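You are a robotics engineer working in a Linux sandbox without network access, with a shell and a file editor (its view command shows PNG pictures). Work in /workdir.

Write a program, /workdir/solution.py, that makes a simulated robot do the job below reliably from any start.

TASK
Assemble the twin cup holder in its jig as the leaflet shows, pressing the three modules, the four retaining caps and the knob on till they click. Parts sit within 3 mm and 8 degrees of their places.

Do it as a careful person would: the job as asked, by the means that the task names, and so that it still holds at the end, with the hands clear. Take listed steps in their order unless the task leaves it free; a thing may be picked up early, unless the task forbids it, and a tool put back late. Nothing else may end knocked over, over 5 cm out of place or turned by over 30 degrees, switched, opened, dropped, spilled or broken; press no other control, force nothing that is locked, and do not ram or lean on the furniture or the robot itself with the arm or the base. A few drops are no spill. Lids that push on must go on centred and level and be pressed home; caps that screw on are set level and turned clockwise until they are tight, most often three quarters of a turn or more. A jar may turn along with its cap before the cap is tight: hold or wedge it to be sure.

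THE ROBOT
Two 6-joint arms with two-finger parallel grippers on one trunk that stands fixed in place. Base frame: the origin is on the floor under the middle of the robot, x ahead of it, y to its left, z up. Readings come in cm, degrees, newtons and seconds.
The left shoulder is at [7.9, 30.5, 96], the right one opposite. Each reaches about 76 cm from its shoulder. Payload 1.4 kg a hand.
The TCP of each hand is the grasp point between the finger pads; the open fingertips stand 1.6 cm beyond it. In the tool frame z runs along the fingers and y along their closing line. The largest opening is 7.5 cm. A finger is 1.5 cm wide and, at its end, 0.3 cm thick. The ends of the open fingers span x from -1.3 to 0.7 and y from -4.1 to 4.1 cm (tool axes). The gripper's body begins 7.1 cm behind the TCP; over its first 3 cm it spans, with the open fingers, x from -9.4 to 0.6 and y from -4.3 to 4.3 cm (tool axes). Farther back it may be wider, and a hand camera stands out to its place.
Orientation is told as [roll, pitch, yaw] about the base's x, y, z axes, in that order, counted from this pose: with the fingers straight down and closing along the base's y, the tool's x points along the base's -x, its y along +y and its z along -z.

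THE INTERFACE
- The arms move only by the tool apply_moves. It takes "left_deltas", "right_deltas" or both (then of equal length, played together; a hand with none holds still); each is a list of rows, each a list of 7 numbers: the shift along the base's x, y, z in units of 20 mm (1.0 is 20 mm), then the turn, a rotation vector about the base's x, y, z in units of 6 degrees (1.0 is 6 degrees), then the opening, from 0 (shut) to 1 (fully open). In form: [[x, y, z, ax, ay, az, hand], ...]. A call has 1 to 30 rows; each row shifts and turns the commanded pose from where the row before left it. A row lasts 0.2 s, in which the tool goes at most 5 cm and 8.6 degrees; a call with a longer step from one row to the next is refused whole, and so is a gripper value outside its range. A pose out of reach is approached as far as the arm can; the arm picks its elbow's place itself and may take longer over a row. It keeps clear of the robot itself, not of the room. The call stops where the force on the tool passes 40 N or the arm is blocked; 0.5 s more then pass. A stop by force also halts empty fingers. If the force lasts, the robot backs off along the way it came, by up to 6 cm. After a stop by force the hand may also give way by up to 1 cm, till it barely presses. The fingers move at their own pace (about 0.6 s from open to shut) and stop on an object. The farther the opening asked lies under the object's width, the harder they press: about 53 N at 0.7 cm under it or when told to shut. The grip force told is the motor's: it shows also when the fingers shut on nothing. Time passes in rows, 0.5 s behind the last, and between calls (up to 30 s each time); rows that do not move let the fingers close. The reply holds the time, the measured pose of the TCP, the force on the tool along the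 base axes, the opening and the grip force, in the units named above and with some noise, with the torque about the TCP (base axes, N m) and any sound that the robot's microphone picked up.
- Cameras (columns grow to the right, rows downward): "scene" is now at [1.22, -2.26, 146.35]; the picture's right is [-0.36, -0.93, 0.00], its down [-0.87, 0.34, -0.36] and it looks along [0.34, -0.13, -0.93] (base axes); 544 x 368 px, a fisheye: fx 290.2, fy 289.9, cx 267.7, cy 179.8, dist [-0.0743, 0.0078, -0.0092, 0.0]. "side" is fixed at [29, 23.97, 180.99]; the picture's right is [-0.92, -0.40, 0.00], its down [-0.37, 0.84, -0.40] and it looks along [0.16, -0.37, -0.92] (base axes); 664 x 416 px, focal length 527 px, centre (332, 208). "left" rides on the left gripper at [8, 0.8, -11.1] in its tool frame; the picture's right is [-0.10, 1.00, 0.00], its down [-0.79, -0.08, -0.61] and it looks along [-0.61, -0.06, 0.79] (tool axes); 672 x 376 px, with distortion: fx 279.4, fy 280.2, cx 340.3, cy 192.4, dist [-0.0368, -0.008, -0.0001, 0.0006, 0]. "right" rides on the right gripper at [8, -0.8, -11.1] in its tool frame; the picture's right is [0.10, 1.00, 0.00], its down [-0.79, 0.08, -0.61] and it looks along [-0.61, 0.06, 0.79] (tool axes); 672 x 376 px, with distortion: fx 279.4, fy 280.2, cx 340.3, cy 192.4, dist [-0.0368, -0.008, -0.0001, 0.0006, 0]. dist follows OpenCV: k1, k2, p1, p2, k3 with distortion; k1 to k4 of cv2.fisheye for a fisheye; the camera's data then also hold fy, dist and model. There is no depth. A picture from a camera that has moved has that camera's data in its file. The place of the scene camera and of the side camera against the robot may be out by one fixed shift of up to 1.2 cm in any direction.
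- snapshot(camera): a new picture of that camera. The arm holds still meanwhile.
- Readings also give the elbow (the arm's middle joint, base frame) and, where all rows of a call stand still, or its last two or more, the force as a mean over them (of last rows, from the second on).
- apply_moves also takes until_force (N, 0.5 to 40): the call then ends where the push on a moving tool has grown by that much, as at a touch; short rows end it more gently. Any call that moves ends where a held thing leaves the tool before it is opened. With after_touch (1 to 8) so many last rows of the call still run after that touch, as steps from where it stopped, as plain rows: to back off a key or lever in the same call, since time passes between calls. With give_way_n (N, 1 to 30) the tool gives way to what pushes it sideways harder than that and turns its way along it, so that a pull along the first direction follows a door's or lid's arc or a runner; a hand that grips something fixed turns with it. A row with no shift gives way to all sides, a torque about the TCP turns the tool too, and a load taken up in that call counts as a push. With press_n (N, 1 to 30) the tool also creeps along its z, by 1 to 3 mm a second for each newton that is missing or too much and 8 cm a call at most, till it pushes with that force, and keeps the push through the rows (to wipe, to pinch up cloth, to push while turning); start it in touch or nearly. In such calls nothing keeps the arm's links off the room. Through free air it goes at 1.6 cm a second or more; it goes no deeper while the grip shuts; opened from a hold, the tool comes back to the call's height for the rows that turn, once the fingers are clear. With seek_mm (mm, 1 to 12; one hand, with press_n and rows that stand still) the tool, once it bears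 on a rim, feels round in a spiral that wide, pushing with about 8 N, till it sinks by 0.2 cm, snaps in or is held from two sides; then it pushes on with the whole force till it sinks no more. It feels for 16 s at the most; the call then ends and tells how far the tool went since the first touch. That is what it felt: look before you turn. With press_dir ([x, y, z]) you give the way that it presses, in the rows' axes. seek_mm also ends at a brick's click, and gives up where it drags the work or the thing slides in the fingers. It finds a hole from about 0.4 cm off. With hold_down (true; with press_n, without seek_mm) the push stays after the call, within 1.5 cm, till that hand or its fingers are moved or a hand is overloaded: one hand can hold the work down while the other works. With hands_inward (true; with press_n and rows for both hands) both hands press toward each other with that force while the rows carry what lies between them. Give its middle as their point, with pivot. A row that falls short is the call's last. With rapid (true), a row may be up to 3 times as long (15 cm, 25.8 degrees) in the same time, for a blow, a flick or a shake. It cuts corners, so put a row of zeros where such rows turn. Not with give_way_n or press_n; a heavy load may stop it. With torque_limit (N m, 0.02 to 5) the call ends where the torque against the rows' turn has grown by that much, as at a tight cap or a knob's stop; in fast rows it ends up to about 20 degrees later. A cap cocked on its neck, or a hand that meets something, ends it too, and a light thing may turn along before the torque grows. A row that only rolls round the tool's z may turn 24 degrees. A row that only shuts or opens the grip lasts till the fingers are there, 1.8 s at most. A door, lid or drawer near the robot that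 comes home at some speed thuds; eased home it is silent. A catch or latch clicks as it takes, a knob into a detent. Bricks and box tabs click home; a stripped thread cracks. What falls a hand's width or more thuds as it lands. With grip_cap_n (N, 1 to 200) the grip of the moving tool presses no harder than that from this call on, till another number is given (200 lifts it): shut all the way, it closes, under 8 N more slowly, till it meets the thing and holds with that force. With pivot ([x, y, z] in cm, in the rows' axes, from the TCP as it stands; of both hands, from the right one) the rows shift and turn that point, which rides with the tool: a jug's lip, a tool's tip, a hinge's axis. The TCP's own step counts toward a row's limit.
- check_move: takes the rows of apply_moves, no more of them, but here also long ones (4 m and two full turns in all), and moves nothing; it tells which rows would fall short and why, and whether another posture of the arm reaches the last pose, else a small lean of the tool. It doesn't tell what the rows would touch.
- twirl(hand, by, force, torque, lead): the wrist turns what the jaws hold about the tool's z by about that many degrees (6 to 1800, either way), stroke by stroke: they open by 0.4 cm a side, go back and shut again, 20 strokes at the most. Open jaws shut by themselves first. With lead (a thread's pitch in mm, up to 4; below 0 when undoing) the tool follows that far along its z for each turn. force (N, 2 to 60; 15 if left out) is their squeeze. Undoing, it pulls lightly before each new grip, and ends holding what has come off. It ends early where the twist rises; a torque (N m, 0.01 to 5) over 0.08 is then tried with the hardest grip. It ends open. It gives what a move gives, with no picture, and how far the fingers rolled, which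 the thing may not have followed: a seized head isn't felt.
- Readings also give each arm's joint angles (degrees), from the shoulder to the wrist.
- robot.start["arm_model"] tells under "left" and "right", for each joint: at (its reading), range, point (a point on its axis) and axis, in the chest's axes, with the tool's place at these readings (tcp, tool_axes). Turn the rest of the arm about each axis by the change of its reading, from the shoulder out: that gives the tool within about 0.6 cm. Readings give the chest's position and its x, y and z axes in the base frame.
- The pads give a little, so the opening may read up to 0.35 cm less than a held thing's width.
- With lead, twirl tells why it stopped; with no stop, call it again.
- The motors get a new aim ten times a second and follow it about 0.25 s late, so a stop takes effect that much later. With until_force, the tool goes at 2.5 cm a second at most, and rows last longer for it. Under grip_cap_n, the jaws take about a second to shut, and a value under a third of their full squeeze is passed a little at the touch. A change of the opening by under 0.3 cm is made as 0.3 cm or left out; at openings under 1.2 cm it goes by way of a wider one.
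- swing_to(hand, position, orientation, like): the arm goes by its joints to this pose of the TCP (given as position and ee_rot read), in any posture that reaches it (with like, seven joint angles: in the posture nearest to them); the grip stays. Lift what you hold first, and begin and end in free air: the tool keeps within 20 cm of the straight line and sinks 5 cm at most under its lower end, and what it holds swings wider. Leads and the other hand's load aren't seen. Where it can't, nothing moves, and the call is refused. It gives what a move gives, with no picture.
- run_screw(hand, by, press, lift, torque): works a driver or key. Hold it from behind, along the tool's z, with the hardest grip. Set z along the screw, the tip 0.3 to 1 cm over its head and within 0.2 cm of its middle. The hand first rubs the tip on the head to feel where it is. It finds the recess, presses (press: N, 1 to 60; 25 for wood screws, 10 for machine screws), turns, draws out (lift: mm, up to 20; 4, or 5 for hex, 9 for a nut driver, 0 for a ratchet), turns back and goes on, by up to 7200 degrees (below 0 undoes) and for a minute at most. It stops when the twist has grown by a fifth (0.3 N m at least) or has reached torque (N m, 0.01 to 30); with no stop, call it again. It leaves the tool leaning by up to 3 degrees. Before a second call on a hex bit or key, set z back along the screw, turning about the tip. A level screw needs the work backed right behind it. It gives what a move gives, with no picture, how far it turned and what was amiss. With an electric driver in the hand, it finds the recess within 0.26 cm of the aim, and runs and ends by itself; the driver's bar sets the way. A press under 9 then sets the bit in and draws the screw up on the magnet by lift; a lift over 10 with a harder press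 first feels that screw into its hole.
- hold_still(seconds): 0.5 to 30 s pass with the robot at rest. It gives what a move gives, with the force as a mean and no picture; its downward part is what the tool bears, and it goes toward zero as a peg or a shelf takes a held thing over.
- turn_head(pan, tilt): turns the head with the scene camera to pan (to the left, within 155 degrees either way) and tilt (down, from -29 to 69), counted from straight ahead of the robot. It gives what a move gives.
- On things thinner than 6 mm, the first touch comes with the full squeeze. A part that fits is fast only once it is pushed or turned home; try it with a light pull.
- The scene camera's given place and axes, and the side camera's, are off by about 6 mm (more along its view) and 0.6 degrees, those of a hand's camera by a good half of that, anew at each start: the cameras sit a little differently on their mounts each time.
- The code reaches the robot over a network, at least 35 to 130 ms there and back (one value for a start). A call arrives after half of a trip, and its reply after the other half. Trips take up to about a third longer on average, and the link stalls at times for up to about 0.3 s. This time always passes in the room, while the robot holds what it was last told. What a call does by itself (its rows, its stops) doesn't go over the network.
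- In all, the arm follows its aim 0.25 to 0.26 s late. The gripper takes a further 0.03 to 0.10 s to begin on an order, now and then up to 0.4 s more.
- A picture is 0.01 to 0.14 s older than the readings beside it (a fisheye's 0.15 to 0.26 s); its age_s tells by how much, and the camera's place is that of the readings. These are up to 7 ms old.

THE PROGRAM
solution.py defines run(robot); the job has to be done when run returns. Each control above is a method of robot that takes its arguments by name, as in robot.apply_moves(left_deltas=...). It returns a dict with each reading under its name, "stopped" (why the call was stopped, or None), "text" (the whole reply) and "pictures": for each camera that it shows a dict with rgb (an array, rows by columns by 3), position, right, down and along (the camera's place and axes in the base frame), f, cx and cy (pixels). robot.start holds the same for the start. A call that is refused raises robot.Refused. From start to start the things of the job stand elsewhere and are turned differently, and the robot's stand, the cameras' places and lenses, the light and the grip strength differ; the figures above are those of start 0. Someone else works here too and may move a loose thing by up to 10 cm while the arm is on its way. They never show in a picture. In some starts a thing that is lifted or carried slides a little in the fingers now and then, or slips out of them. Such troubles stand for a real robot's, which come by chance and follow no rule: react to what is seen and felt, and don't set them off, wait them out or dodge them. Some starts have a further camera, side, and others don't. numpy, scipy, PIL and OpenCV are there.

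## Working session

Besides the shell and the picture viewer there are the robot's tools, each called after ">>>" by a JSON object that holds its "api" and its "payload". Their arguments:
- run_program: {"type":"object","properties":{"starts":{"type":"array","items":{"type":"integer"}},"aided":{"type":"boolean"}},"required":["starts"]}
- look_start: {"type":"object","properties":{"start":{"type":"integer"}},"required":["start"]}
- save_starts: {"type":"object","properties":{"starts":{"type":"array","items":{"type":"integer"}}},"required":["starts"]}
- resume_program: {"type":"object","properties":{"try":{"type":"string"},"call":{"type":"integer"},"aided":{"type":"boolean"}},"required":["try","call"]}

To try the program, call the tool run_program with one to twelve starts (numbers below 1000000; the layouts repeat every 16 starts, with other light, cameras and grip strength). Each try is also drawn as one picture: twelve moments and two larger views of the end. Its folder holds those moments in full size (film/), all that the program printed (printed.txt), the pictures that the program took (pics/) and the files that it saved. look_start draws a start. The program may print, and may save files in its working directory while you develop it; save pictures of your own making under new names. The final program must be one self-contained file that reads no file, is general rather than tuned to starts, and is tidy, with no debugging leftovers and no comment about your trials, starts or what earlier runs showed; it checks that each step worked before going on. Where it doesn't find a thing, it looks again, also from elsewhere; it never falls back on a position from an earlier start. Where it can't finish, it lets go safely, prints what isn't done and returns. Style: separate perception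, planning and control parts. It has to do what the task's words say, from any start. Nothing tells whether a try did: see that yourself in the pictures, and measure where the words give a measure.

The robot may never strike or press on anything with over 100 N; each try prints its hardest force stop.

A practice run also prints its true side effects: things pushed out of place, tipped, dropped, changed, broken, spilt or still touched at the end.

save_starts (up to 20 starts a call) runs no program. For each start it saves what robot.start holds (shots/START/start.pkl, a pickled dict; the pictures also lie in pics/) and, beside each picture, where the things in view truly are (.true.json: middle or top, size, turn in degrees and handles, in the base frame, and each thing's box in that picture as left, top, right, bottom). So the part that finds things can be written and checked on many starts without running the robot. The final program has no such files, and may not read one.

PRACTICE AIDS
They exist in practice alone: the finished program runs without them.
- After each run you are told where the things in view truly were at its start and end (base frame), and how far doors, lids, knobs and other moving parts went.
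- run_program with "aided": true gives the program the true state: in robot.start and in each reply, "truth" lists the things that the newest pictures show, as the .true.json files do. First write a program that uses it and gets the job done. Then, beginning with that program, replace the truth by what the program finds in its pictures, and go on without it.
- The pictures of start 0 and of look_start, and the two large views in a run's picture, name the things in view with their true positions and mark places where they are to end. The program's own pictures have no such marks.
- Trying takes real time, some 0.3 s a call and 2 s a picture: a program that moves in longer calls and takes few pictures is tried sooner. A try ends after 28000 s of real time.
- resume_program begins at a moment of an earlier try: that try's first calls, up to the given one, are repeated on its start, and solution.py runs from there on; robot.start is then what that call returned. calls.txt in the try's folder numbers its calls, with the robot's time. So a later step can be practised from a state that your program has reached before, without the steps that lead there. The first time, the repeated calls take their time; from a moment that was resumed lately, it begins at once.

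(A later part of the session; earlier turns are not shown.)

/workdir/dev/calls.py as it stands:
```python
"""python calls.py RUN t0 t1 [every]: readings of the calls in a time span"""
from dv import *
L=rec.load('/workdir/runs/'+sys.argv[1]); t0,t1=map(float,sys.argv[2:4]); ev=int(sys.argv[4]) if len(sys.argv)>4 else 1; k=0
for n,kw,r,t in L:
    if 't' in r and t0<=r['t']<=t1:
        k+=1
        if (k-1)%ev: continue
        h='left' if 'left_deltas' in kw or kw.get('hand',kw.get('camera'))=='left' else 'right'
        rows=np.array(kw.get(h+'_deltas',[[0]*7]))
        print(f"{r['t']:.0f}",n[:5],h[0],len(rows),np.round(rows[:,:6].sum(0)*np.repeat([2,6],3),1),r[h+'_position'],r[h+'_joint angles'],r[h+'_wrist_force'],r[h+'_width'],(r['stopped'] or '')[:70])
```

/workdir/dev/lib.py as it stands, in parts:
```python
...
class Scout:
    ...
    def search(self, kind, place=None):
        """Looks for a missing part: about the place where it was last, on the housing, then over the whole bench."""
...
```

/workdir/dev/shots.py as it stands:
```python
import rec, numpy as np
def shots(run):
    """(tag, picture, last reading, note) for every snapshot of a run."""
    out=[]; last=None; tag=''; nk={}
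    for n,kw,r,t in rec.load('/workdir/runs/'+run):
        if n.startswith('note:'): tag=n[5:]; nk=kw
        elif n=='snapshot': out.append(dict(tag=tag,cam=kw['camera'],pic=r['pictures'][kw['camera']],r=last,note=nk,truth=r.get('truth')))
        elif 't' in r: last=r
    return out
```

```bash
cd /workdir/dev; awk '$1>235 && $1<900' ../runs/024_start52/out.txt | grep -v "trim\|anchor" | cut -c1-190 | head -150
```

```text
236 DROPPED cap
239 SETBACK Halted('dropped')
243   cand cap .79 .45 [21.09 -10.74 -5.58] True
248   cand cap .83 .45 [21.09 -10.74 -5.58] True
255   cand cap .84 .45 [21.09 -10.74 -5.58] True
300   cand cap .83 .45 [21.09 -10.74 -5.58] True
300   cand cap .72 .15 [-31.22 -6.48 -5.45] True
300   cand cap .51 .12 [15.05 17.57 -5.13] True
300   cand cap .50 .07 [-24.76 23.93 -5.45] True
300   cand cap .50 .13 [4.06 20.63 -5.37] True
300   cand cap .47 .09 [29.22 -.41 -5.29] True
300   cand cap .47 .07 [-15.39 -14.13 -5.21] False
300   cand cap .43 .05 [-2.94 -16.62 -5.21] True
300   cand cap .41 .26 [-37.27 -9.04 -5.18] False
300   cand cap .39 .05 [-5.73 22.29 -5.23] True
300   cand cap .38 .00 [5.44 20.05 -5.10] True
300   cand cap .38 .06 [32.83 -18.41 -5.20] False
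300   cand cap .38 .08 [-30.35 4.43 -5.19] True
300   cand cap .38 .01 [-38.65 15.01 -5.45] False
300   cand cap .37 .20 [-36.70 -12.08 -5.26] False
300   cand cap .36 .11 [-31.31 -.99 -5.37] True
300   cand cap .35 .14 [-20.65 8.98 -5.25] True
300   cand cap .35 .02 [13.01 8.60 -5.23] True
300   cand cap .33 .04 [13.26 10.77 -5.40] True
300   cand cap .32 .05 [-13.52 -11.92 -5.21] False
300   cand cap .31 .08 [32.89 -14.99 -5.20] False
300   cand cap .29 .04 [2.60 12.91 -5.45] True
300   cand cap .29 .17 [20.97 -4.35 -5.24] False
300   cand cap .28 .01 [34.97 -1.82 -5.23] False
300   cand cap .27 .23 [-30.23 1.81 -5.17] False
300   cand cap .24 .21 [26.02 7.28 -5.17] True
300   cand cap .18 .11 [-15.28 13.16 -5.26] False
334   cand cap .85 1.00 [10.06 -4.39 2.32] True
334   cand cap .59 1.00 [-.01 -.45 .61] False
334   cand cap .57 1.00 [-5.59 -4.80 .59] False
334   cand cap .56 1.00 [-10.01 4.27 .68] False
334   cand cap .55 1.00 [-8.77 .43 -4.40] False
334   cand cap .55 1.00 [-7.29 -.82 -4.14] False
334   cand cap .52 1.00 [5.44 4.30 .46] False
334   cand cap .52 1.00 [10.10 -4.34 .49] True
334   cand cap .51 1.00 [.69 3.13 1.43] False
334   cand cap .51 1.00 [-5.70 4.73 .51] False
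334   cand cap .50 1.00 [-10.33 -4.43 .38] False
334   cand cap .50 1.00 [3.87 2.04 -4.08] False
334   cand cap .50 1.00 [-.13 -4.20 .37] False
334   cand cap .49 1.00 [-3.01 1.16 .81] False
334   cand cap .49 1.00 [-5.09 2.26 .57] False
334   cand cap .48 1.00 [-7.68 2.83 -3.94] False
334   cand cap .48 1.00 [6.40 -4.54 1.26] False
334   cand cap .46 1.00 [-9.37 -3.33 2.34] False
334   cand cap .45 1.00 [6.59 3.37 -3.23] False
334   cand cap .45 1.00 [9.02 -2.15 1.48] False
334   cand cap .45 1.00 [2.36 .07 -3.28] False
334   cand cap .43 1.00 [-6.11 3.47 -3.32] False
334   cand cap .43 1.00 [-10.40 -.19 .15] False
334   cand cap .42 1.00 [8.01 2.42 -3.33] False
334   cand cap .42 1.00 [-8.76 3.99 2.96] False
334   cand cap .42 1.00 [-9.15 3.33 1.49] False
334   cand cap .41 1.00 [6.28 2.41 .89] False
334   cand cap .40 1.00 [10.29 -1.22 1.40] False
334   cand cap .39 1.00 [-6.07 .87 -4.19] False
334   cand cap .37 1.00 [5.03 -5.53 1.42] False
334   cand cap .37 1.00 [-8.06 -2.55 -4.39] False
334   cand cap .37 1.00 [8.06 .37 -3.23] False
334   cand cap .33 1.00 [10.89 4.18 1.94] False
334   cand cap .33 1.00 [8.13 4.50 1.76] False
334   cand cap .30 1.00 [-9.70 -5.94 2.72] False
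334   cand cap .27 1.00 [4.96 -.20 -4.41] False
334   cand cap .26 1.00 [6.78 -.42 -4.22] False
408   cand cap .81 .45 [21.09 -10.74 -5.58] True
408   cand cap .65 .15 [-31.22 -6.48 -5.45] True
408   cand cap .61 .05 [29.02 -.82 -5.11] True
408   cand cap .52 .13 [4.06 20.63 -5.37] True
408   cand cap .51 .12 [15.05 17.57 -5.13] True
408   cand cap .50 .07 [-24.76 23.93 -5.45] True
408   cand cap .48 .10 [24.31 8.65 -5.10] True
408   cand cap .44 .10 [-8.30 13.64 -5.17] True
408   cand cap .43 .03 [-5.91 -13.55 -5.22] True
408   cand cap .40 .13 [33.76 -18.45 -5.24] False
408   cand cap .40 .08 [1.94 21.25 -5.27] True
408   cand cap .40 .22 [9.78 19.33 -5.28] True
408   cand cap .40 .05 [-5.73 22.29 -5.23] True
408   cand cap .38 .00 [5.44 20.05 -5.10] True
408   cand cap .38 .05 [-3.97 -16.22 -5.18] True
408   cand cap .38 .08 [35.98 -2.91 -5.39] False
408   cand cap .38 .02 [-6.16 24.10 -5.41] True
408   cand cap .38 .01 [-38.65 15.01 -5.45] False
408   cand cap .37 .14 [-20.65 8.98 -5.25] True
408   cand cap .36 .11 [-31.31 -.99 -5.37] True
408   cand cap .36 .05 [-13.52 -11.92 -5.21] False
408   cand cap .35 .26 [-37.27 -9.04 -5.18] False
408   cand cap .35 .07 [-15.39 -14.13 -5.21] False
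408   cand cap .35 .07 [-5.49 -15.79 -5.39] True
408   cand cap .35 .05 [29.73 -2.41 -5.35] True
408   cand cap .34 .09 [6.67 10.39 -5.24] True
408   cand cap .33 .02 [12.78 8.28 -5.10] True
408   cand cap .33 .16 [-30.77 4.20 -5.21] True
408   cand cap .32 .06 [35.31 5.67 -5.17] False
408   cand cap .32 .01 [34.97 -1.82 -5.23] False
408   cand cap .32 .19 [8.51 9.57 -5.17] True
408   cand cap .31 .07 [7.50 11.93 -5.16] False
408   cand cap .30 .17 [20.97 -4.35 -5.24] False
408   cand cap .29 .20 [-36.70 -12.08 -5.26] False
408   cand cap .29 .04 [2.60 12.91 -5.45] True
408   cand cap .28 .07 [26.23 11.63 -5.14] False
408   cand cap .28 .04 [13.26 10.77 -5.40] True
408   cand cap .27 .21 [26.02 7.28 -5.17] True
408   cand cap .26 .08 [32.89 -14.99 -5.20] False
408   cand cap .20 .11 [-15.28 13.16 -5.26] False
408   cand cap .17 .23 [-30.23 1.81 -5.17] False
408 plan cap right  lean 10 10 cost 2.78 place 1 .00 pad [.00 .00 .75]
442   locate cap #69  .84 1.00 .30 [.00 -.13 -.02 .00 .03 .00]
447  at [.40 -.04 .15 -.07 -.44 -.06]
448  grip 1.44 1.60
450   held #70 .96 23 [-.00 -.01 .00 -.01 -.02 -.00]
457   held #72 .91 23 [-.02 .01 -.02 -.01 -.00 -.00]
459   held #74 .71 24 [.00 .00 -.00 .00 -.00 .00]
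471   held #76 .83 24 [-.01 .00 -.01 -.00 -.00 -.00]
471   resting -.23 -.92
480   held #78 .91 23 [-.01 -.00 -.01 -.00 -.00 -.00]
488  hover [-.07 .09 .28]
490  touch [-.00 -.14 -.22]
494  stir [.04 -.11 -.25]
498  stir [.20 -.09 -.23]
499   held #80 .74 23 [-.00 .00 -.00 -.00 -.00 -.00]
499  seen [.27 .00 -.32]
500  press 10 2.13 [-.2, -.3, 10.4] 0 [.06 4.65 1.70 .77 3.85 -.12]
502   held #82 .91 23 [-.00 .00 -.00 -.00 -.00 -.00]
502  astride [.31 .05 -.36]
502 ATTEMPT cap 0 level False
505   held #84 .92 24 [-.00 .00 -.00 -.00 -.00 -.00]
511  hover [-.14 .08 .23]
513  touch [-.09 -.02 -.15]
517  stir [-.08 -.03 -.24]
521  stir [-.11 .05 -.33]
522  sunk [.09 .29 -.42]
523   held #86 .91 23 [-.00 .01 -.00 .00 -.00 .00]
523  seen [-.09 .22 -.73]
523 ATTEMPT cap 1 level True
524  press 10 1.65 [-2.8, -2.1, 10.3] 0 [.08 4.86 1.26 1.14 4.25 -.14]
526  press 18 .17 [2.8, -2.3, 13.7] 0 [.92 5.48 3.00 3.40 8.95 -.17]
527  press 24 -.58 [-.3, -1.8, 23.7] 0 [.49 8.77 4.16 2.37 11.23 -.17]
529   HALT stopped in row 4 (right hand): the arm was blocked (hand on something outside); the commanded pose is now the measured one [.41 11.41 5.77 3.80 13.90 -.47]
532   placed #87 .16 .22 36 [-.00 -.01 .47 .06 -.07 -.00]
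537   placed #89 .16 .27 63 [-.01 .03 .44 -.13 -.18 -.00]
540   placed #91 .55 .55 69 [.13 -.06 .05 -.59 1.15 -.00]
567  poke right 2.15 15.00 [.27 -1.74 -.15]
568  press 10 .26 [-3.2, .5, 6.3] 0 [.07 1.41 2.23 -1.45 -.59 .28]
570  press 18 -.62 [2.9, -.1, 18.1] 0 [.50 6.86 1.70 .00 .80 .29]
571   HALT stopped in row 4 (right hand): the force on the tool passed its limit at 40 N (the readings are from after the stop); the commanded pose is now the measured one [.22 10.14 3.60 -.
```

```bash
cd /workdir/dev; cat vf.py; cat rec.py; cat dv.py | head -60
```

```text
"""python vf.py RUN idx,idx,... [half] [nomarks]: crops of the fits noted in a run"""
from dv import *
def fits(run):
    out=[]; last=None
    for n,kw,r,t in rec.load('/workdir/runs/'+run):
        if n=='snapshot': last=r['pictures'][kw['camera']]
        if n=='note:fit':
            p=Picture(last,kw['pose']); p.covered=np.unpackbits(kw['covered'])[:p.covered.size].reshape(p.covered.shape); out.append((kw,p))
    return out
def shape(n): return HOUSING if n=='H' else KINDS[n].shape
def view(kw,p,half=None,size=330,mk=True,text=''):
    B=[(shape(n),w) for n,w in kw['bodies']]; s,w=B[0]
    M=[marks(p,a,b,c,[x for x in B if x[0] is not a]) for (a,b),c in zip(B,[(255,0,255),(0,255,0),(0,255,255)]*3)] if mk else []
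    return upright(p,carry(w,s.centre),half or s.radius*1.3+1,size,M,text+kw['what'],up=(0,0,1) if abs(unit(w[:3,3]-p.pose[:3,3])[2])<.97 else -p.pose[:3,1])
if __name__=='__main__':
    ims=[]
    for spec in sys.argv[1].split('+'):
        run,idx=spec.split(':'); F=fits(run)
        for i in (range(len(F)) if idx=='all' else map(int,idx.split(','))): ims.append(view(*F[i],float(sys.argv[2]) if len(sys.argv)>2 and float(sys.argv[2]) else None,int(sys.argv[4]) if len(sys.argv)>4 else 330,len(sys.argv)<4 or sys.argv[3]=='1',f'{i} '))
    save(tiles(ims,min(len(ims),4 if len(ims)<13 else 6)))
"""Development wrapper: records every call and reply to log.pkl."""
import pickle, time, atexit
class Rec:
    def __init__(s, robot):
        s._r=robot; s.start=robot.start; s.Refused=robot.Refused; s.log=[('start',{},robot.start,0.0)]; s.t0=time.time()
        s.f=open('log.pkl','wb'); pickle.dump(s.log[0],s.f); s.n=0; s.t=0
        import dbg; dbg.ROBOT[0]=s
    def __getattr__(s,name):
        fn=getattr(s._r,name)
        def call(**kw):
            s.n+=1
            r=fn(**kw)
            q=dict(r); s.t=r.get('t',s.t)
            pickle.dump((name,kw,q,time.time()-s.t0),s.f); s.f.flush()
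            return r
        return call
    def note(s,tag,**kw):
        pickle.dump(('note:'+tag,kw,{},time.time()-s.t0),s.f); s.f.flush()
def load(path):
    out=[]
    with open(path+'/log.pkl','rb') as f:
        while True:
            try: out.append(pickle.load(f))
            except (EOFError,pickle.UnpicklingError): return out
"""Development helpers."""
import sys; sys.path.insert(0,'/workdir/dev')
from lib import *
from shots import shots
import rec, pickle, time
np.set_printoptions(precision=2,suppress=True,linewidth=170)
def gam(im,g=0.6): return (255*(im/255.)**g).astype('u1')
def save(im,f='/tmp/a.png'): cv2.imwrite(f,np.ascontiguousarray(im[...,::-1]))
def told(r,h): return pose(Rotation.from_euler('xyz',r[h+'_ee_rot'],degrees=True).as_matrix()@FINGERS_DOWN,r[h+'_position'])
def tiles(ims,cols):
    ims=list(ims)
    while len(ims)%cols: ims.append(ims[0]*0)
    return np.vstack([np.hstack(ims[i:i+cols]) for i in range(0,len(ims),cols)])
def crop(pic,centre,half,size=300,marks=(),text='',g=.7):
    """zoomed crop round a 3-D point; marks: list of (points3d, colour)"""
    c=pic.project(np.array(centre,float)); w=half*280/norm(centre-pic.pose[:3,3]); k=size/(2*w)
    M=np.array([[k,0,size/2-k*c[0]],[0,k,size/2-k*c[1]]]); im=cv2.warpAffine(gam(pic.rgb,g),M,(size,size),flags=cv2.INTER_CUBIC)
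    for P,col in marks:
        if len(P):
            for u in pic.project(P)@M[:,:2].T+M[:,2]:
                if np.abs(u).max()<5000: cv2.circle(im,(int(u[0]*8),int(u[1]*8)),8,col,-1,cv2.LINE_AA,3)
    for i,t in enumerate(text.split('\n')): cv2.putText(im,t,(3,12+13*i),0,.42,(255,255,0),1,cv2.LINE_AA)
    return im
def marks(pic,shape,where,col=(255,0,255),others=()): return (carry(where,shape.points[edges_in_view(pic,shape,where,others)]),col)
def upright(pic,centre,half,size=300,marks=(),text='',g=.7,up=(0,0,1),gain=1.):
    """virtual pinhole view aimed at a 3-D point, with 'up' upward"""
    centre=np.array(centre,float); e=pic.pose[:3,3]; z=unit(centre-e); x=unit(np.cross(z,up)); y=np.cross(z,x); d=norm(centre-e)
    u=(np.arange(size)-size/2+.5)/size*2*half; P=centre+u[None,:,None]*x+u[:,None,None]*y
    im=gam(np.clip(pic.sample(pic.rgb,pic.project(P),cv2.INTER_CUBIC)*gain,0,255),g)
    for Q,col in marks:
        if len(Q):
            v=np.asarray(Q)-e; v=np.c_[v@x,v@y]/(v@z)[:,None]*d/half*size/2+size/2-.5
            for w in v:
                if np.abs(w).max()<5000: cv2.circle(im,(int(w[0]*8),int(w[1]*8)),7,col,-1,cv2.LINE_AA,3)
    for i,t in enumerate(text.split('\n')): cv2.putText(im,t,(3,12+13*i),0,.42,(255,255,0),1,cv2.LINE_AA)
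    return im
def escore(pic,shape,where,others=(),cap=.08,mean=False):
    i=edges_in_view(pic,shape,where,others)
    if len(i)<2: return 0.
    px,n=pic.normals(carry(where,shape.points[i]),shape.tangents[i]@where[:3,:3].T)
    o,s,l=pic.edge_strength(px,n,1); v=np.sqrt(np.minimum(s[:,len(o)//2]/l.mean(1),3*cap)/cap)
    return v.mean() if mean else v.sum()
def scan(make,P,views,keys,span,n=9,rounds=2,refit=None,mean=True):
    P=dict(P)
    for r in range(rounds):
        for k in keys:
            sp=(span[k] if isinstance(span,dict) else span)/(1+r); xs=P[k]+np.linspace(-sp,sp,n); sc=[]
            for x in xs:
                sh=make({**P,k:x}); sc.append(sum(escore(p,sh,w,mean=mean) for p,w in views))
            sc=np.array(sc); j=int(np.clip(sc.argmax(),1,n-2)); c=np.polyfit(xs[j-1:j+2]-xs[j],sc[j-1:j+2],2)
            P[k]=float(xs[j]+np.clip(-c[1]/2/min(c[0],-1e-9),-sp/4,sp/4))
        if refit: views=refit(make(P),views)
        print({k:round(v,3) for k,v in P.items()},flush=True)
    return P,views
MASK=np.zeros((376,672),'u1')
cv2.fillPoly(MASK,[np.array([[120,305],[160,245],[262,148],[276,150],[264,300],[345,296],[345,335],[405,335],[408,165],[422,162],[545,300],[480,376],[130,376]])],1)
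def load_views(run):
    """pictures of a data run with their readings; housing pose"""
    L=rec.load('/workdir/runs/'+run); H=[kw['H'] for n,kw,r,t in L if n=='note:H'][0]; start=L[0][2]
    return [s for s in shots(run)],H,start
```

```bash
cd /workdir/dev; python vf.py 024_start52:69,70,78,80,82,84,86,87,89,91,92,93 2.5 0 260
```

```text
(no output)
```

View /tmp/a.png

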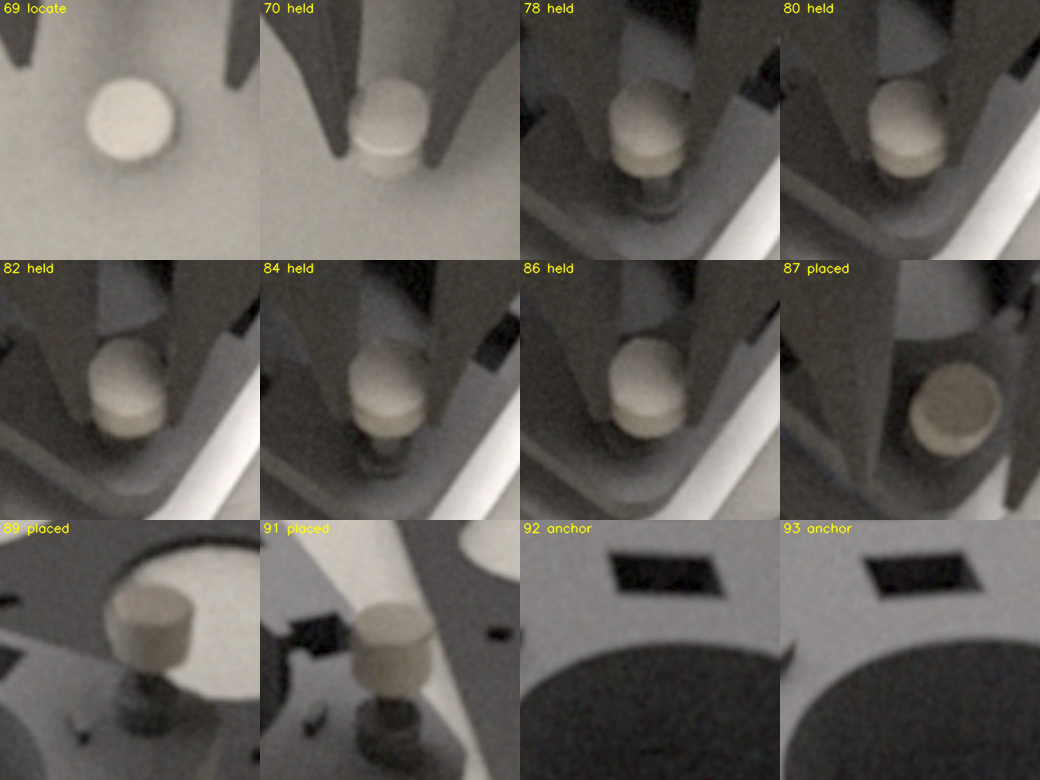

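```bash
cd /workdir/dev; awk '$1>522 && $1<1020' ../runs/024_start52/out.txt | grep -v "cand" | cut -c1-170 | head -120; python calls.py 024_start52 540 572 | cut -c1-220 | head -40
```

```text
523   anchor #85 .81 189 [.26 -.32 .36 1.73 1.50 -.46]
523   held #86 .91 23 [-.00 .01 -.00 .00 -.00 .00]
523  seen [-.09 .22 -.73]
523 ATTEMPT cap 1 level True
524  press 10 1.65 [-2.8, -2.1, 10.3] 0 [.08 4.86 1.26 1.14 4.25 -.14]
526  press 18 .17 [2.8, -2.3, 13.7] 0 [.92 5.48 3.00 3.40 8.95 -.17]
527  press 24 -.58 [-.3, -1.8, 23.7] 0 [.49 8.77 4.16 2.37 11.23 -.17]
529   HALT stopped in row 4 (right hand): the arm was blocked (hand on something outside); the commanded pose is now the measured one [.41 11.41 5.77 3.80 13.90 -.47]
532   placed #87 .16 .22 36 [-.00 -.01 .47 .06 -.07 -.00]
537   anchor #88 .43 630 [-.04 -.74 1.35 -1.34 8.66 -.36]
537   placed #89 .16 .27 63 [-.01 .03 .44 -.13 -.18 -.00]
540   anchor #90 .81 440 [.77 -.04 .55 -.02 9.43 .14]
540   placed #91 .55 .55 69 [.13 -.06 .05 -.59 1.15 -.00]
543   anchor #92 .91 665 [.75 .00 .56 .09 9.72 .11]
567  poke right 2.15 15.00 [.27 -1.74 -.15]
568  press 10 .26 [-3.2, .5, 6.3] 0 [.07 1.41 2.23 -1.45 -.59 .28]
570  press 18 -.62 [2.9, -.1, 18.1] 0 [.50 6.86 1.70 .00 .80 .29]
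571   HALT stopped in row 4 (right hand): the force on the tool passed its limit at 40 N (the readings are from after the stop); the commanded pose is now the measured on
574   anchor #93 .72 674 [-.18 -.13 .52 .28 5.86 4.60]
574   placed #94 .24 .27 37 [-.01 .01 .17 -.09 -.09 -.00]
576   anchor #95 .31 665 [-.19 -.29 .55 -1.71 1.99 2.09]
576   placed #96 .21 .31 62 [-.01 .03 .09 -.31 .08 -.00]
579   anchor #97 .42 510 [.43 -.04 .23 1.10 4.45 4.68]
579   placed #98 .32 .32 63 [-.00 .00 -.13 -.09 .05 .00]
584   anchor #99 .91 336 [.73 .02 .94 1.14 14.54 4.84]
584   placed #100 .26 .35 72 [-.00 -.01 .88 .21 .14 -.00]
584 SETBACK Setback('a cap is not where it should be')
587   anchor #101 .33 574 [-.15 -.43 .42 -.24 1.08 1.80]
594   anchor #102 .57 160 [.05 .03 .08 -.44 2.49 1.86]
594   locate cap #103 A .56 .17 .04 [-.10 -.42 -.57 -19.18 87.84 -.08]
601   locate cap #104  .48 1.00 .00 [-.55 .14 .25 .04 .00 .00]
606   locate cap #105  .00 1.00 .00 [.00 .00 .00 .00 .00 .00]
606 plan cap right drag lean 30 30 cost 39.22 place None .00 pad [.19 -.05 1.67]
612   locate cap #106  .71 .31 .20 [-.16 -.21 .91 -72.09 -54.53 -.00]
612 plan cap right drag lean 52 52 cost 46.03 place None .00 pad [-5.00 2.07 .74]
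617   locate cap #107  .93 1.00 .30 [-.23 -.06 .27 .06 .04 -1.07]
624  on False [-.22 .12 -.63 .16 .73 -.02]
626  dragged 1.00 [-1.58 -1.03 .25 .14 -.48 .47] [-7.47 -5.02 -.00]
627  dragged 1.00 [-2.90 -2.00 .52 .48 -1.22 .53] [-7.47 -5.02 -.00]
629  dragged 1.00 [-5.36 -3.39 -.95 -.34 1.56 -.04] [-7.47 -5.02 -.00]
636   anchor #108 .96 619 [-.05 .08 -.13 .17 .22 -.37]
643   anchor #109 .91 440 [-.01 -.05 -.09 -.16 -.04 -.57]
650   anchor #110 .95 371 [-.01 -.00 -.01 .13 .04 -.43]
660   anchor #111 .94 210 [-.06 -.07 -.03 -.01 -.04 -.35]
660   locate cap #112 A .57 1.00 .11 [.11 -.02 -.01 .38 .31 -1.73]
666   locate cap #113  .75 .31 .11 [-1.29 .03 .28 -.19 .17 -171.89]
666 plan cap right drag lean 50 50 cost 45.11 place None .00 pad [-3.88 3.75 1.97]
674   locate cap #114  .78 .35 .30 [.87 -.51 -.10 .19 -.16 175.40]
674 plan cap right drag lean 53 53 cost 45.82 place None .00 pad [-3.97 -3.71 .38]
677   locate cap #115  1.02 1.00 .30 [.19 -.18 .06 .09 .08 -1.30]
684  on False [-.41 .29 -.48 -.07 1.17 .21]
686  dragged 1.00 [-1.76 -.96 .29 .39 -.63 .62] [-7.59 -4.83 -.00]
687  dragged 1.00 [-3.32 -2.11 .34 .55 -.48 .60] [-7.59 -4.83 -.00]
689  dragged 1.00 [-5.17 -3.15 -.23 -.36 .05 .05] [-7.59 -4.83 -.00]
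691  dragged 1.00 [-6.91 -4.22 -.24 -.12 .15 .37] [-7.59 -4.83 -.00]
692  dragged 1.00 [-7.74 -4.80 -.24 -.04 .41 .30] [-7.59 -4.83 -.00]
699   anchor #116 .94 644 [.01 .08 .04 .18 .06 -.35]
706   anchor #117 .95 358 [.02 -.10 -.02 -.17 .04 -.47]
714   anchor #118 .96 369 [-.02 -.05 -.03 .01 -.10 -.39]
714 plan cap right  lean 90 15 cost 1001.83 place 1 .00 pad [.00 .00 .75]
724   anchor #119 .96 207 [-.04 -.09 -.04 -.10 .07 -.33]
724   locate cap #120 A 1.06 1.00 .30 [-.03 -.07 .06 -.15 -.14 -8.16]
724 SETBACK Setback('a cap lies out of reach')
726   anchor #121 .96 198 [-.01 -.09 -.06 -.16 -.00 -.34]
726   locate cap #122 A .79 1.00 .00 [.40 .03 -.27 .22 .15 2.29]
726 plan cap right drag lean 30 30 cost 52.93 place None .00 pad [-1.38 .18 .73]
731   locate cap #123  .89 1.00 .30 [-.06 -.19 -.00 -.02 -.01 .57]
734     trim [-.00 .00 -.78 .00] [.08 -.06 -.06 -.06 -.68 -.03]
738  on False [-.34 .02 -.30 -.15 .72 -.26]
739  dragged 1.00 [.90 .18 -1.06 .37 1.28 .58] [3.00 .00 .00]
746   anchor #124 .93 512 [-.06 .04 -.09 .08 .11 -.20]
751   anchor #125 .91 650 [-.06 -.07 -.08 -.16 -.04 -.37]
760   anchor #126 .98 348 [.03 .01 .03 .21 .01 -.38]
770   anchor #127 .94 197 [.04 -.08 -.08 -.19 -.08 -.49]
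770   locate cap #128 A .82 1.00 .19 [.27 .05 -.13 .05 .03 8.29]
770 plan cap right drag lean 30 30 cost 59.22 place None .00 pad [-1.42 .19 .59]
776   anchor #129 .79 627 [-.12 -.10 -.20 -.08 .15 -.37]
776   locate cap #130 A .63 .20 .30 [.08 .29 -.16 -.33 -.24 -1.15]
782  on False [-.26 .07 -.11 -.05 .49 -.01]
784  dragged 1.00 [-.54 2.72 -1.18 -.06 1.39 .39] [.00 3.00 .00]
792   anchor #131 .96 626 [-.01 .08 -.08 .20 .19 -.26]
796   anchor #132 .93 433 [.02 -.02 -.07 -.12 -.09 -.37]
803   anchor #133 .96 394 [.02 -.00 .01 .16 .01 -.35]
803 plan cap right drag lean 50 50 cost 46.15 place None .00 pad [-1.00 -1.38 1.12]
814   locate cap #134  .96 1.00 .21 [-.18 -.11 .12 .29 .19 7.95]
821  on False [-.24 .06 -.62 .11 .85 -.19]
823  dragged 1.00 [-1.50 -1.04 .34 .52 -.62 .56] [-6.81 -5.89 -.00]
824  dragged 1.00 [-3.36 -2.57 -.18 .25 .39 .39] [-6.81 -5.89 -.00]
826  dragged 1.00 [-4.87 -3.97 -.20 .17 .06 .31] [-6.81 -5.89 -.00]
827  dragged 1.00 [-7.10 -5.29 -.94 -.03 1.51 .20] [-6.81 -5.89 -.00]
835   anchor #135 .96 620 [-.02 .07 -.07 .10 .19 -.18]
841   anchor #136 .94 374 [-.01 -.10 .02 -.21 .07 -.34]
847   locate cap #137  .35 1.00 .02 [-.30 -.15 -.05 .12 .20 .00]
851   locate cap #138  .50 1.00 .02 [.06 -.34 -.19 .01 -.06 -.00]
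855   anchor #139 .90 206 [.00 .01 -.11 .09 .10 -.39]
855 plan cap right drag lean 52 52 cost 48.59 place None .00 pad [4.09 .71 4.39]
860   locate cap #140  .41 .07 .20 [-.49 -.53 .83 -85.93 26.42 -.00]
862 RELOOK
862   locate cap #141  .49 .07 .20 [-.47 -.56 .80 -86.64 24.05 -.00]
862 SETBACK Setback('a cap is not where it should be')
868   anchor #142 .93 412 [.04 -.05 .03 -.06 -.18 -.21]
868 plan cap right  lean 90 20 cost 1001.92 place 1 .00 pad [.00 .00 .75]
872   anchor #143 .97 176 [.06 -.04 -.00 -.00 -.16 -.27]
872   locate cap #144 A .98 1.00 .27 [.16 .01 -.05 .21 .23 -1.54]
872 SETBACK Setback('a cap lies out of reach')
874   anchor #145 .90 186 [-.01 -.03 .01 -.06 -.10 -.19]
874   locate cap #146 A .80 1.00 .00 [-.01 -.00 -.02 .31 .31 -1.16]
874 plan cap right  lean 90 20 cost 1001.92 place 1 .00 pad [.00 .00 .75]
878   anchor #147 .81 486 [-.01 -.05 -.03 -.07 -.16 -.27]
878   locate cap #148 A .79 1.00 .30 [-.13 -.35 .28 .09 .08 -.95]
878 SETBACK Setback('a cap lies out of reach')
885   anchor #149 .89 445 [-.08 -.10 -.15 .08 .18 -.61]
885   locate cap #150 A .64 .26 .00 [.25 -.54 -.16 45.54 .77 -171.31]
889   locate cap #151  .74 .34 .00 [.09 1.18 -.01 -.02 .27 177.09]
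889 plan cap left  lean 25 50 cost 12.34 place None .00 pad [.00 -.00 .75]
897   locate cap #152  .63 1.00 .30 [-.07 -.03 -.36 -.52 .00 4.63]
901  at [-.26 .16 .09 .31 .99 .12]
902  grip 1.49 1.60
904   slipped .38 .47
904   held #153 .38 60 [.15 .02 .10 .01 -.08 -.01]
540 apply r 11 [ 2.7 -0.9 -4.4  4.5 -3.5 51.2] [55.59, -20.45, 84.59] [10.2, 57.0, 0.0, 49.8, 64.0, 76.3, -50.5] [-5.7, 0.0, -0.4] 7.49 
543 apply r 7 [ -0.6   3.5   3.4  -0.5  -2.2 -19.4] [54.86, -17.56, 85.47] [13.5, 55.2, 0.0, 51.2, 60.9, 80.4, -28.8] [6.2, 0.8, -0.7] 0.0 
550 apply r 30 [-0.7 -1.  -3.4  1.2 11.2  1. ] [54.98, -17.55, 84.77] [12.8, 69.3, 0.0, 25.8, 78.5, 78.1, -29.5] [-0.6, 0.5, 1.0] 0.0 
551 apply r 2 [-0.1 -0.  -0.1  0.   0.3  0. ] [54.62, -17.64, 84.36] [12.7, 72.0, 0.0, 21.4, 81.8, 78.0, -29.5] [1.7, 1.3, 1.2] 0.0 
553 apply r 7 [-0.2  0.1  1.8  0.3 -0.5 -1.7] [54.08, -17.92, 83.69] [12.5, 71.7, 0.0, 23.7, 81.3, 78.0, -29.2] [2.3, 0.6, -1.2] 0.0 
554 apply r 5 [ 1.   0.1  0.1  0.4 -2.6  1.7] [54.06, -17.97, 83.64] [12.5, 70.5, 0.0, 26.2, 79.9, 77.8, -29.7] [0.3, 0.6, -1.1] 0.0 
556 apply r 7 [ 0.7 -0.3  0.9 -1.5 -2.1 -1.9] [54.97, -17.87, 84.89] [12.4, 69.9, 0.0, 24.3, 79.6, 78.2, -29.0] [5.2, 1.6, 0.7] 0.0 
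558 apply r 5 [-1.4 -0.2 -2.8 -0.5  4.9  1.9] [54.39, -18.09, 84.01] [12.4, 70.7, 0.0, 24.8, 80.3, 78.1, -29.8] [-5.7, -0.5, 0.3] 0.0 
559 apply r 5 [ 1.1  1.   2.7  0.3 -4.8 -0.8] [54.93, -17.62, 84.56] [12.7, 71.6, 0.0, 21.6, 81.0, 78.2, -29.1] [3.1, 0.5, -1.1] 0.0 
561 apply r 7 [-2.3  0.2 -3.5  0.1  7.1  2.3] [53.58, -17.66, 83.07] [13.0, 70.2, 0.0, 28.1, 79.2, 78.0, -29.3] [2.3, -0.4, 0.8] 0.0 
564 apply r 9 [ 2.5 -1.   3.5 -0.2 -7.6 -1.3] [54.57, -17.86, 84.11] [12.6, 70.5, 0.0, 24.9, 79.8, 78.2, -29.7] [1.4, 0.8, -1.6] 0.0 
565 apply r 4 [-0.9  0.5 -0.7  0.3  2.2  0.1] [54.3, -17.75, 83.88] [12.8, 70.0, 0.0, 26.4, 79.3, 78.1, -29.7] [5.7, 1.5, -1.0] 0.0 
567 apply r 5 [-0.3  0.1 -0.5 -0.2  0.8  0.2] [54.72, -17.56, 84.63] [12.9, 69.2, 0.0, 26.2, 78.8, 78.2, -29.7] [-1.1, -0.5, -0.9] 0.0 
568 apply r 4 [-1.2 -0.4 -5.3 -1.8  5.3  0.3] [54.01, -17.71, 81.91] [12.9, 72.8, 0.0, 25.6, 79.1, 78.3, -29.7] [-3.2, 0.5, 6.3] 0.0 
570 apply r 4 [-1.4 -0.5 -5.4 -1.7  4.4  0.5] [55.09, -18.46, 80.66] [12.5, 73.5, 0.0, 26.7, 75.7, 80.4, -30.1] [2.9, -0.1, 18.1] 0.0 
571 apply r 4 [-0.5 -0.9 -3.4 -1.8  1.1  0.1] [56.3, -18.42, 80.77] [12.4, 73.2, 0.0, 27.0, 72.9, 80.8, -30.3] [3.9, 0.7, 3.7] 0.0 stopped in row 4 (right hand): the force on the tool passed its limit 
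572 swing r 1 [0 0 0 0 0 0] [56.44, -18.34, 81.03] [12.5, 73.1, 0.0, 26.6, 72.9, 80.7, -30.3] [-5.0, -0.5, 0.4] 0.0 
```

```bash
cd /workdir/dev; python - <<'E'
import glob,re,numpy as np
for d in sorted(glob.glob('/workdir/runs/02[0-4]_*')+glob.glob('/workdir/runs/019_*')):
    big=[]
    try: L=open(d+'/out.txt').readlines()
    except: continue
    for l in L:
        w=l.split()
        if len(w)>4 and w[1]=='anchor' and float(w[0])>110:
            g=np.array(re.search(r'\[(.*)\]',l).group(1).split(),float)
            if float(w[3])>.7 and int(w[4])>250 and np.abs(g[3:]).max()>3: big.append(f'{w[0]}:{g[3:].round(0).tolist()}')
    if big: print(d.split('/')[-1],len(big),*big[:5])
E
cat src/63_drags.py src/64_paths.py src/66_views.py
```

```text
020_start18 1 757:[1.0, -3.0, 0.0]
021_start23 12 229:[-0.0, -22.0, 2.0] 252:[-0.0, -23.0, 2.0] 259:[-0.0, -23.0, 2.0] 340:[0.0, -23.0, 2.0] 345:[-1.0, -10.0, -1.0]
022_start39 1 737:[-0.0, 3.0, 0.0]
024_start52 4 540:[-0.0, 9.0, 0.0] 543:[0.0, 10.0, 0.0] 574:[0.0, 6.0, 5.0] 584:[1.0, 15.0, 5.0]
# ======================================================================================
# Planning: drawing a part over the table to where it can be gripped
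# ======================================================================================

DRAG_COST = 30.0
SHIFT_COST = {True: 5.0, False: 25.0}       # for flat parts, and for those that may tip over
FLANK_SLOPE = 0.2


def plan_drag(space, part):
    """The best move that draws a part nearer. The hand lies on its side, which is how it reaches farthest."""
    kind = part.kind
    skin = carry(part.pose, kind.shape.skin)
    top = skin[skin[:, 2] > skin[:, 2].max() - 0.1]
    leans, rolls, beyond, openings = (grid.ravel() for grid in np.meshgrid(
        np.arange(50, 76, 2.5), (-90, 90), (1.2, 0.8, 0.4, 0.0, -0.4), (0.0, 3.5, MAX_OPENING)))
    moves = []
    for hand, swerve, length in itertools.product(HANDS, np.arange(-40, 41, 10), (9.0, 6.0)):
        away = part.middle - BASE[hand]
        yaw = np.arctan2(away[1], away[0]) / DEG + swerve
        away = rot(2, yaw) @ X_AXIS
        along, across, _ = ((top - top.mean(0)) @ rot(2, yaw)).T
        edge = top.mean(0) + away * (along[np.abs(across) < 0.4].min() + 1.0 if kind.flat else along.max())
        axes = attitude(yaw, leans) @ rot(2, rolls)
        tips = TIP + np.outer(-np.sign(axes[:, 2, 1]) * (openings / 2 + 0.3), Y_AXIS) - 0.3 * X_AXIS
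        tools = pose(axes, edge + np.outer(beyond, away) - np.outer(FLANK_SLOPE * np.maximum(beyond, 0), Z_AXIS)
                     - (axes @ tips[..., None])[..., 0])
        way = np.outer(np.linspace(0, length, 5), -away)
        cost = np.max([space.cost(hand, shift(*step) @ tools, openings) for step in way], 0)
        cost += 2 * (1.2 - beyond) + (leans - 50) / 10 + (9 - length) + (swerve / 30) ** 2
        cost += 15 * (space.relief.height(skin[::5] + way[:, None], Relief.NEAR).max() > TABLE_Z + 0.1)
        body = carry(lifted(tools, TABLE_Z - edge[2]), BODY_CLOUD) + way[:, None, None]     # if the fingers slip off
        cost += 8 * (space.relief.height(body, Relief.WIDE) > np.maximum(body[..., 2], TABLE_Z)).any((0, 2))
        best = cost.argmin()
        moves.append(Move(hand, inverse(part.pose) @ tools[best], openings[best], shift(*way[-1]) @ part.pose,
                          DRAG_COST + cost[best], drag=way[-1]))
    return min(moves, key=lambda move: move.cost)


def draw_point(part, way):
    """Where shut fingers can draw a part along from: in a hole that lies in line with that way, else on its top."""
    line = part.middle + np.outer(np.arange(0, part.kind.shape.radius, 0.1), way)
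    free = part.kind.shape.distance(carry(inverse(part.pose), line))
    hole = np.flatnonzero(free[:np.flatnonzero(np.r_[True, free < 0]).max()] > 1.0)
    if len(hole):
        return np.r_[line[hole[-1], :2], TABLE_Z], 1.0
    skin = carry(part.pose, part.kind.shape.skin)
    return skin[skin[:, 2] > skin[:, 2].max() - 0.1].mean(0), 0.0


def plan_shift(router, part):
    """The best move that draws a part along with shut fingers to where it is easier to grip, or None."""
    space, kind = router.space, part.kind
    swerves, leans, rolls = (grid.ravel() for grid in np.meshgrid(
        np.arange(-40, 41, 20), np.arange(0, 61, 7.5), np.arange(-90, 91, 30)))
    skin, moves = carry(part.pose, kind.shape.skin[::5]), []
    for angle, hand in itertools.product(np.arange(0, 360, 90 if kind.name == "bezel" else 45), HANDS):
        way = rot(2, angle + heading(part.pose) * kind.flat) @ X_AXIS
        point, slack = draw_point(part, way)
        away = point - BASE[hand]
        axes = attitude(np.arctan2(away[1], away[0]) / DEG + swerves, leans) @ rot(2, rolls)
        tools = pose(axes, point - axes @ TIP)
        tools[:, 2, 3] += point[2] - finger_points(tools, np.zeros(len(tools)))[..., 2].min(1)
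        free = kind.shape.distance(finger_points(inverse(part.pose) @ tools, np.zeros(len(tools)))).min(1)
        cost = space.cost(hand, tools, 0.0) + (leans / 30) ** 2 + NEVER * (free < 0.3 * slack - 0.1)
        for length in (1.5, 3.0, 4.5, 6.0, 7.5, 9.0):
            cost = np.maximum(cost, space.cost(hand, shift(*way * (length + slack)) @ tools, 0.0))
            heights = space.relief.height(skin + way * length, Relief.TIGHT)
            if cost.min() >= NEVER or heights.max() > TABLE_Z + 0.1 or router.world.room(skin + way * length).min() < 1:
                break
            moves.append(Move(hand, inverse(part.pose) @ tools[cost.argmin()], 0.0, shift(*way * length) @ part.pose,
                              cost.min() + 0.2 * length + 4 * (not slack), drag=way * (length + slack),
                              hooked=bool(slack)))
    if not moves:
        return None
    goals = np.array([move.goal for move in moves])
    shorts = np.array([shift(*-0.8 * unit(move.drag)) @ move.goal for move in moves])
    ease = np.minimum(router.ease(goals), NEVER) + np.minimum(router.ease(shorts), 30) / 4
    best = min(zip(moves, ease), key=lambda option: option[0].cost + option[1])[0]
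    best.cost += SHIFT_COST[kind.flat] + router.first_move(best.goal).cost
    return best


def plan_move(space, world, part):
    """The next move on a part's best way into the housing."""
    router = Router(part.kind, space, world)
    moves = [router.first_move(part.pose)]
    if moves[0].cost > SHIFT_COST[part.kind.flat] + 12 and not part.aloft:
        moves.append(plan_shift(router, part))
    if moves[0].cost > DRAG_COST and min(norm(part.middle[:2] - BASE[hand][:2]) for hand in HANDS) > 58:
        moves.append(plan_drag(space, part))
    return min(filter(None, moves), key=lambda move: move.cost)


# ======================================================================================
# Planning: paths
# ======================================================================================

def straight(start, end, spacing=1.0):
    """Poses along a straight way, without its start."""
    step = gap(end, start)
    count = int(max(norm(step[:3]), norm(step[3:]) / 3) / spacing) + 1
    return np.array([nudge(start, step * k / count) for k in range(1, count + 1)])


def transit(space, hand, start, end, opening, load=np.zeros((0, 3))):
    """Joint waypoints between two tool poses: up, across at the least safe height, and down.

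    The load is a cloud of points in the tool frame.
    """
    calibration = space.calibrations[hand]
    cloud = np.vstack([finger_points(np.eye(4), opening), load])

    def upward(tool, height):
        tools = np.array([tool, *straight(tool, lifted(tool, max(height - tool[2, 3], 0)), 2.0)])
        return within_limits(calibration.readings(tools))

    azimuths = [calibration.readings(tool)[0] for tool in (start, end)]
    stops = [[]] + [[np.r_[azimuth, 10, 100, 70, 0, 0]] for azimuth in (np.mean(azimuths), *azimuths)]
    ways = []
    for height, via in itertools.product(min(start[2, 3], end[2, 3]) + np.arange(0, 22, 2.0), stops):
        up, down = upward(start, height), upward(end, height)[::-1]
        corners = [up[-1], *via, down[0]]
        across = np.concatenate([np.linspace(a, b, int(np.abs(b - a).max() / 1.5) + 3)
                                 for a, b in zip(corners, corners[1:])])
        tools = calibration.rough_tools(across)
        points = np.concatenate([carry(tools, cloud), space.body_points(hand, tools, across)], -2)
        wanted = min(2.2 + 0.1 * np.ptp(cloud, axis=0).max() * bool(len(load)), 0.5 + norm(np.ptp(tools[:, :3, 3], axis=0)) / 4)
        shortfall = np.maximum(wanted - space.relief.clearance(points, Relief.WIDE), 0).sum()
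        ways.append((shortfall, [*up[1:], *via, *down]))
        if not shortfall:
            break
    return min(ways, key=lambda way: way[0])[1]


# ======================================================================================
# Planning: where to look and press from
# ======================================================================================

def viewpoint(space, hand, point, distance, bearing=0.0, lean=0.0):
    """The cost and the tool pose of the best view of a point, with the camera about so far from it.

    The bearing is the wanted direction of the view, counted from the line between the arm and the point.
    """
    away = point - BASE[hand]
    bearings, leans, distances = (grid.ravel() for grid in np.meshgrid(
        np.arange(-110, 111, 10), np.arange(-20, 51, 5), distance * np.array([1, 1.2, 1.45])))
    axes = attitude(np.arctan2(away[1], away[0]) / DEG + bearings, leans)
    camera = space.calibrations[hand].camera()
    target = camera[:3, 3] + np.outer(distances, unit(camera[:3, 2] - 0.12 * camera[:3, 1]))
    tools = pose(axes, point - (axes @ target[..., None])[..., 0])
    cost = space.cost(hand, tools, lift=0.0) + ((bearings - bearing) / 25) ** 2 + ((leans - lean) / 14) ** 2
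    cost += 8 * (distances / distance - 1) + 10 * space.blind(tools, point + 0.5 * Z_AXIS)
    cost += NEVER * (space.relief.clearance(finger_points(tools, MAX_OPENING), Relief.WIDE) < 1.5)
    return cost.min(), tools[cost.argmin()]


def plan_poke(space, hand, point, opening):
    """The cost and the tool pose of the best way to press down on a point; the wrist should bear little of it."""
    away = point - BASE[hand]
    bearings, leans = (grid.ravel() for grid in np.meshgrid(np.arange(-120, 121, 10), np.arange(5, 41, 2.5)))
    axes = attitude(np.arctan2(away[1], away[0]) / DEG + bearings, leans)
    tools = pose(axes, point - axes @ TIP_EDGE)
    q = np.nan_to_num(space.calibrations[hand].rough_readings(tools))
    wrist = torques_for(hand, q, 30 * Z_AXIS, carry(forward(hand, q), TIP_EDGE)[:, None])[:, 3:] / STIFFNESS[3:]
    cost = space.cost(hand, tools, opening) + (norm(wrist, axis=1) / 5) ** 2 + (leans / 20) ** 2
    return cost.min(), tools[cost.argmin()]


def plan_sounding(space, hold, goal, level):
    """A pose near its goal at which a held part would rest flat on a surface of that level, or None."""
    shape = hold.part.kind.shape
    offsets = np.vstack([circle(radius, step=30) for radius in (0.6, 0.9, 1.6, 2.0, 2.5, 3.2, 4.0)])
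    poses = pose(goal[:3, :3], np.c_[goal[:2, 3] + offsets, np.full(len(offsets), level)])
    under = carry(poses, shape.skin[shape.skin[:, 2] < 0.01])
    borne = (np.abs(space.relief.height(under, Relief.TIGHT) - level) < 0.05).mean(1)
    cost = space.finger_cost(poses @ inverse(hold.pose), np.full(len(poses), hold.width)) + norm(offsets, axis=1)
    cost += NEVER * ((borne < 0.35) | (space.relief.clearance(under, Relief.NEAR) < -0.05))
    cost += 3 * (space.relief.clearance(under, Relief.WIDE) < -0.05)
    return poses[cost.argmin()] if cost.min() < NEVER else None
```

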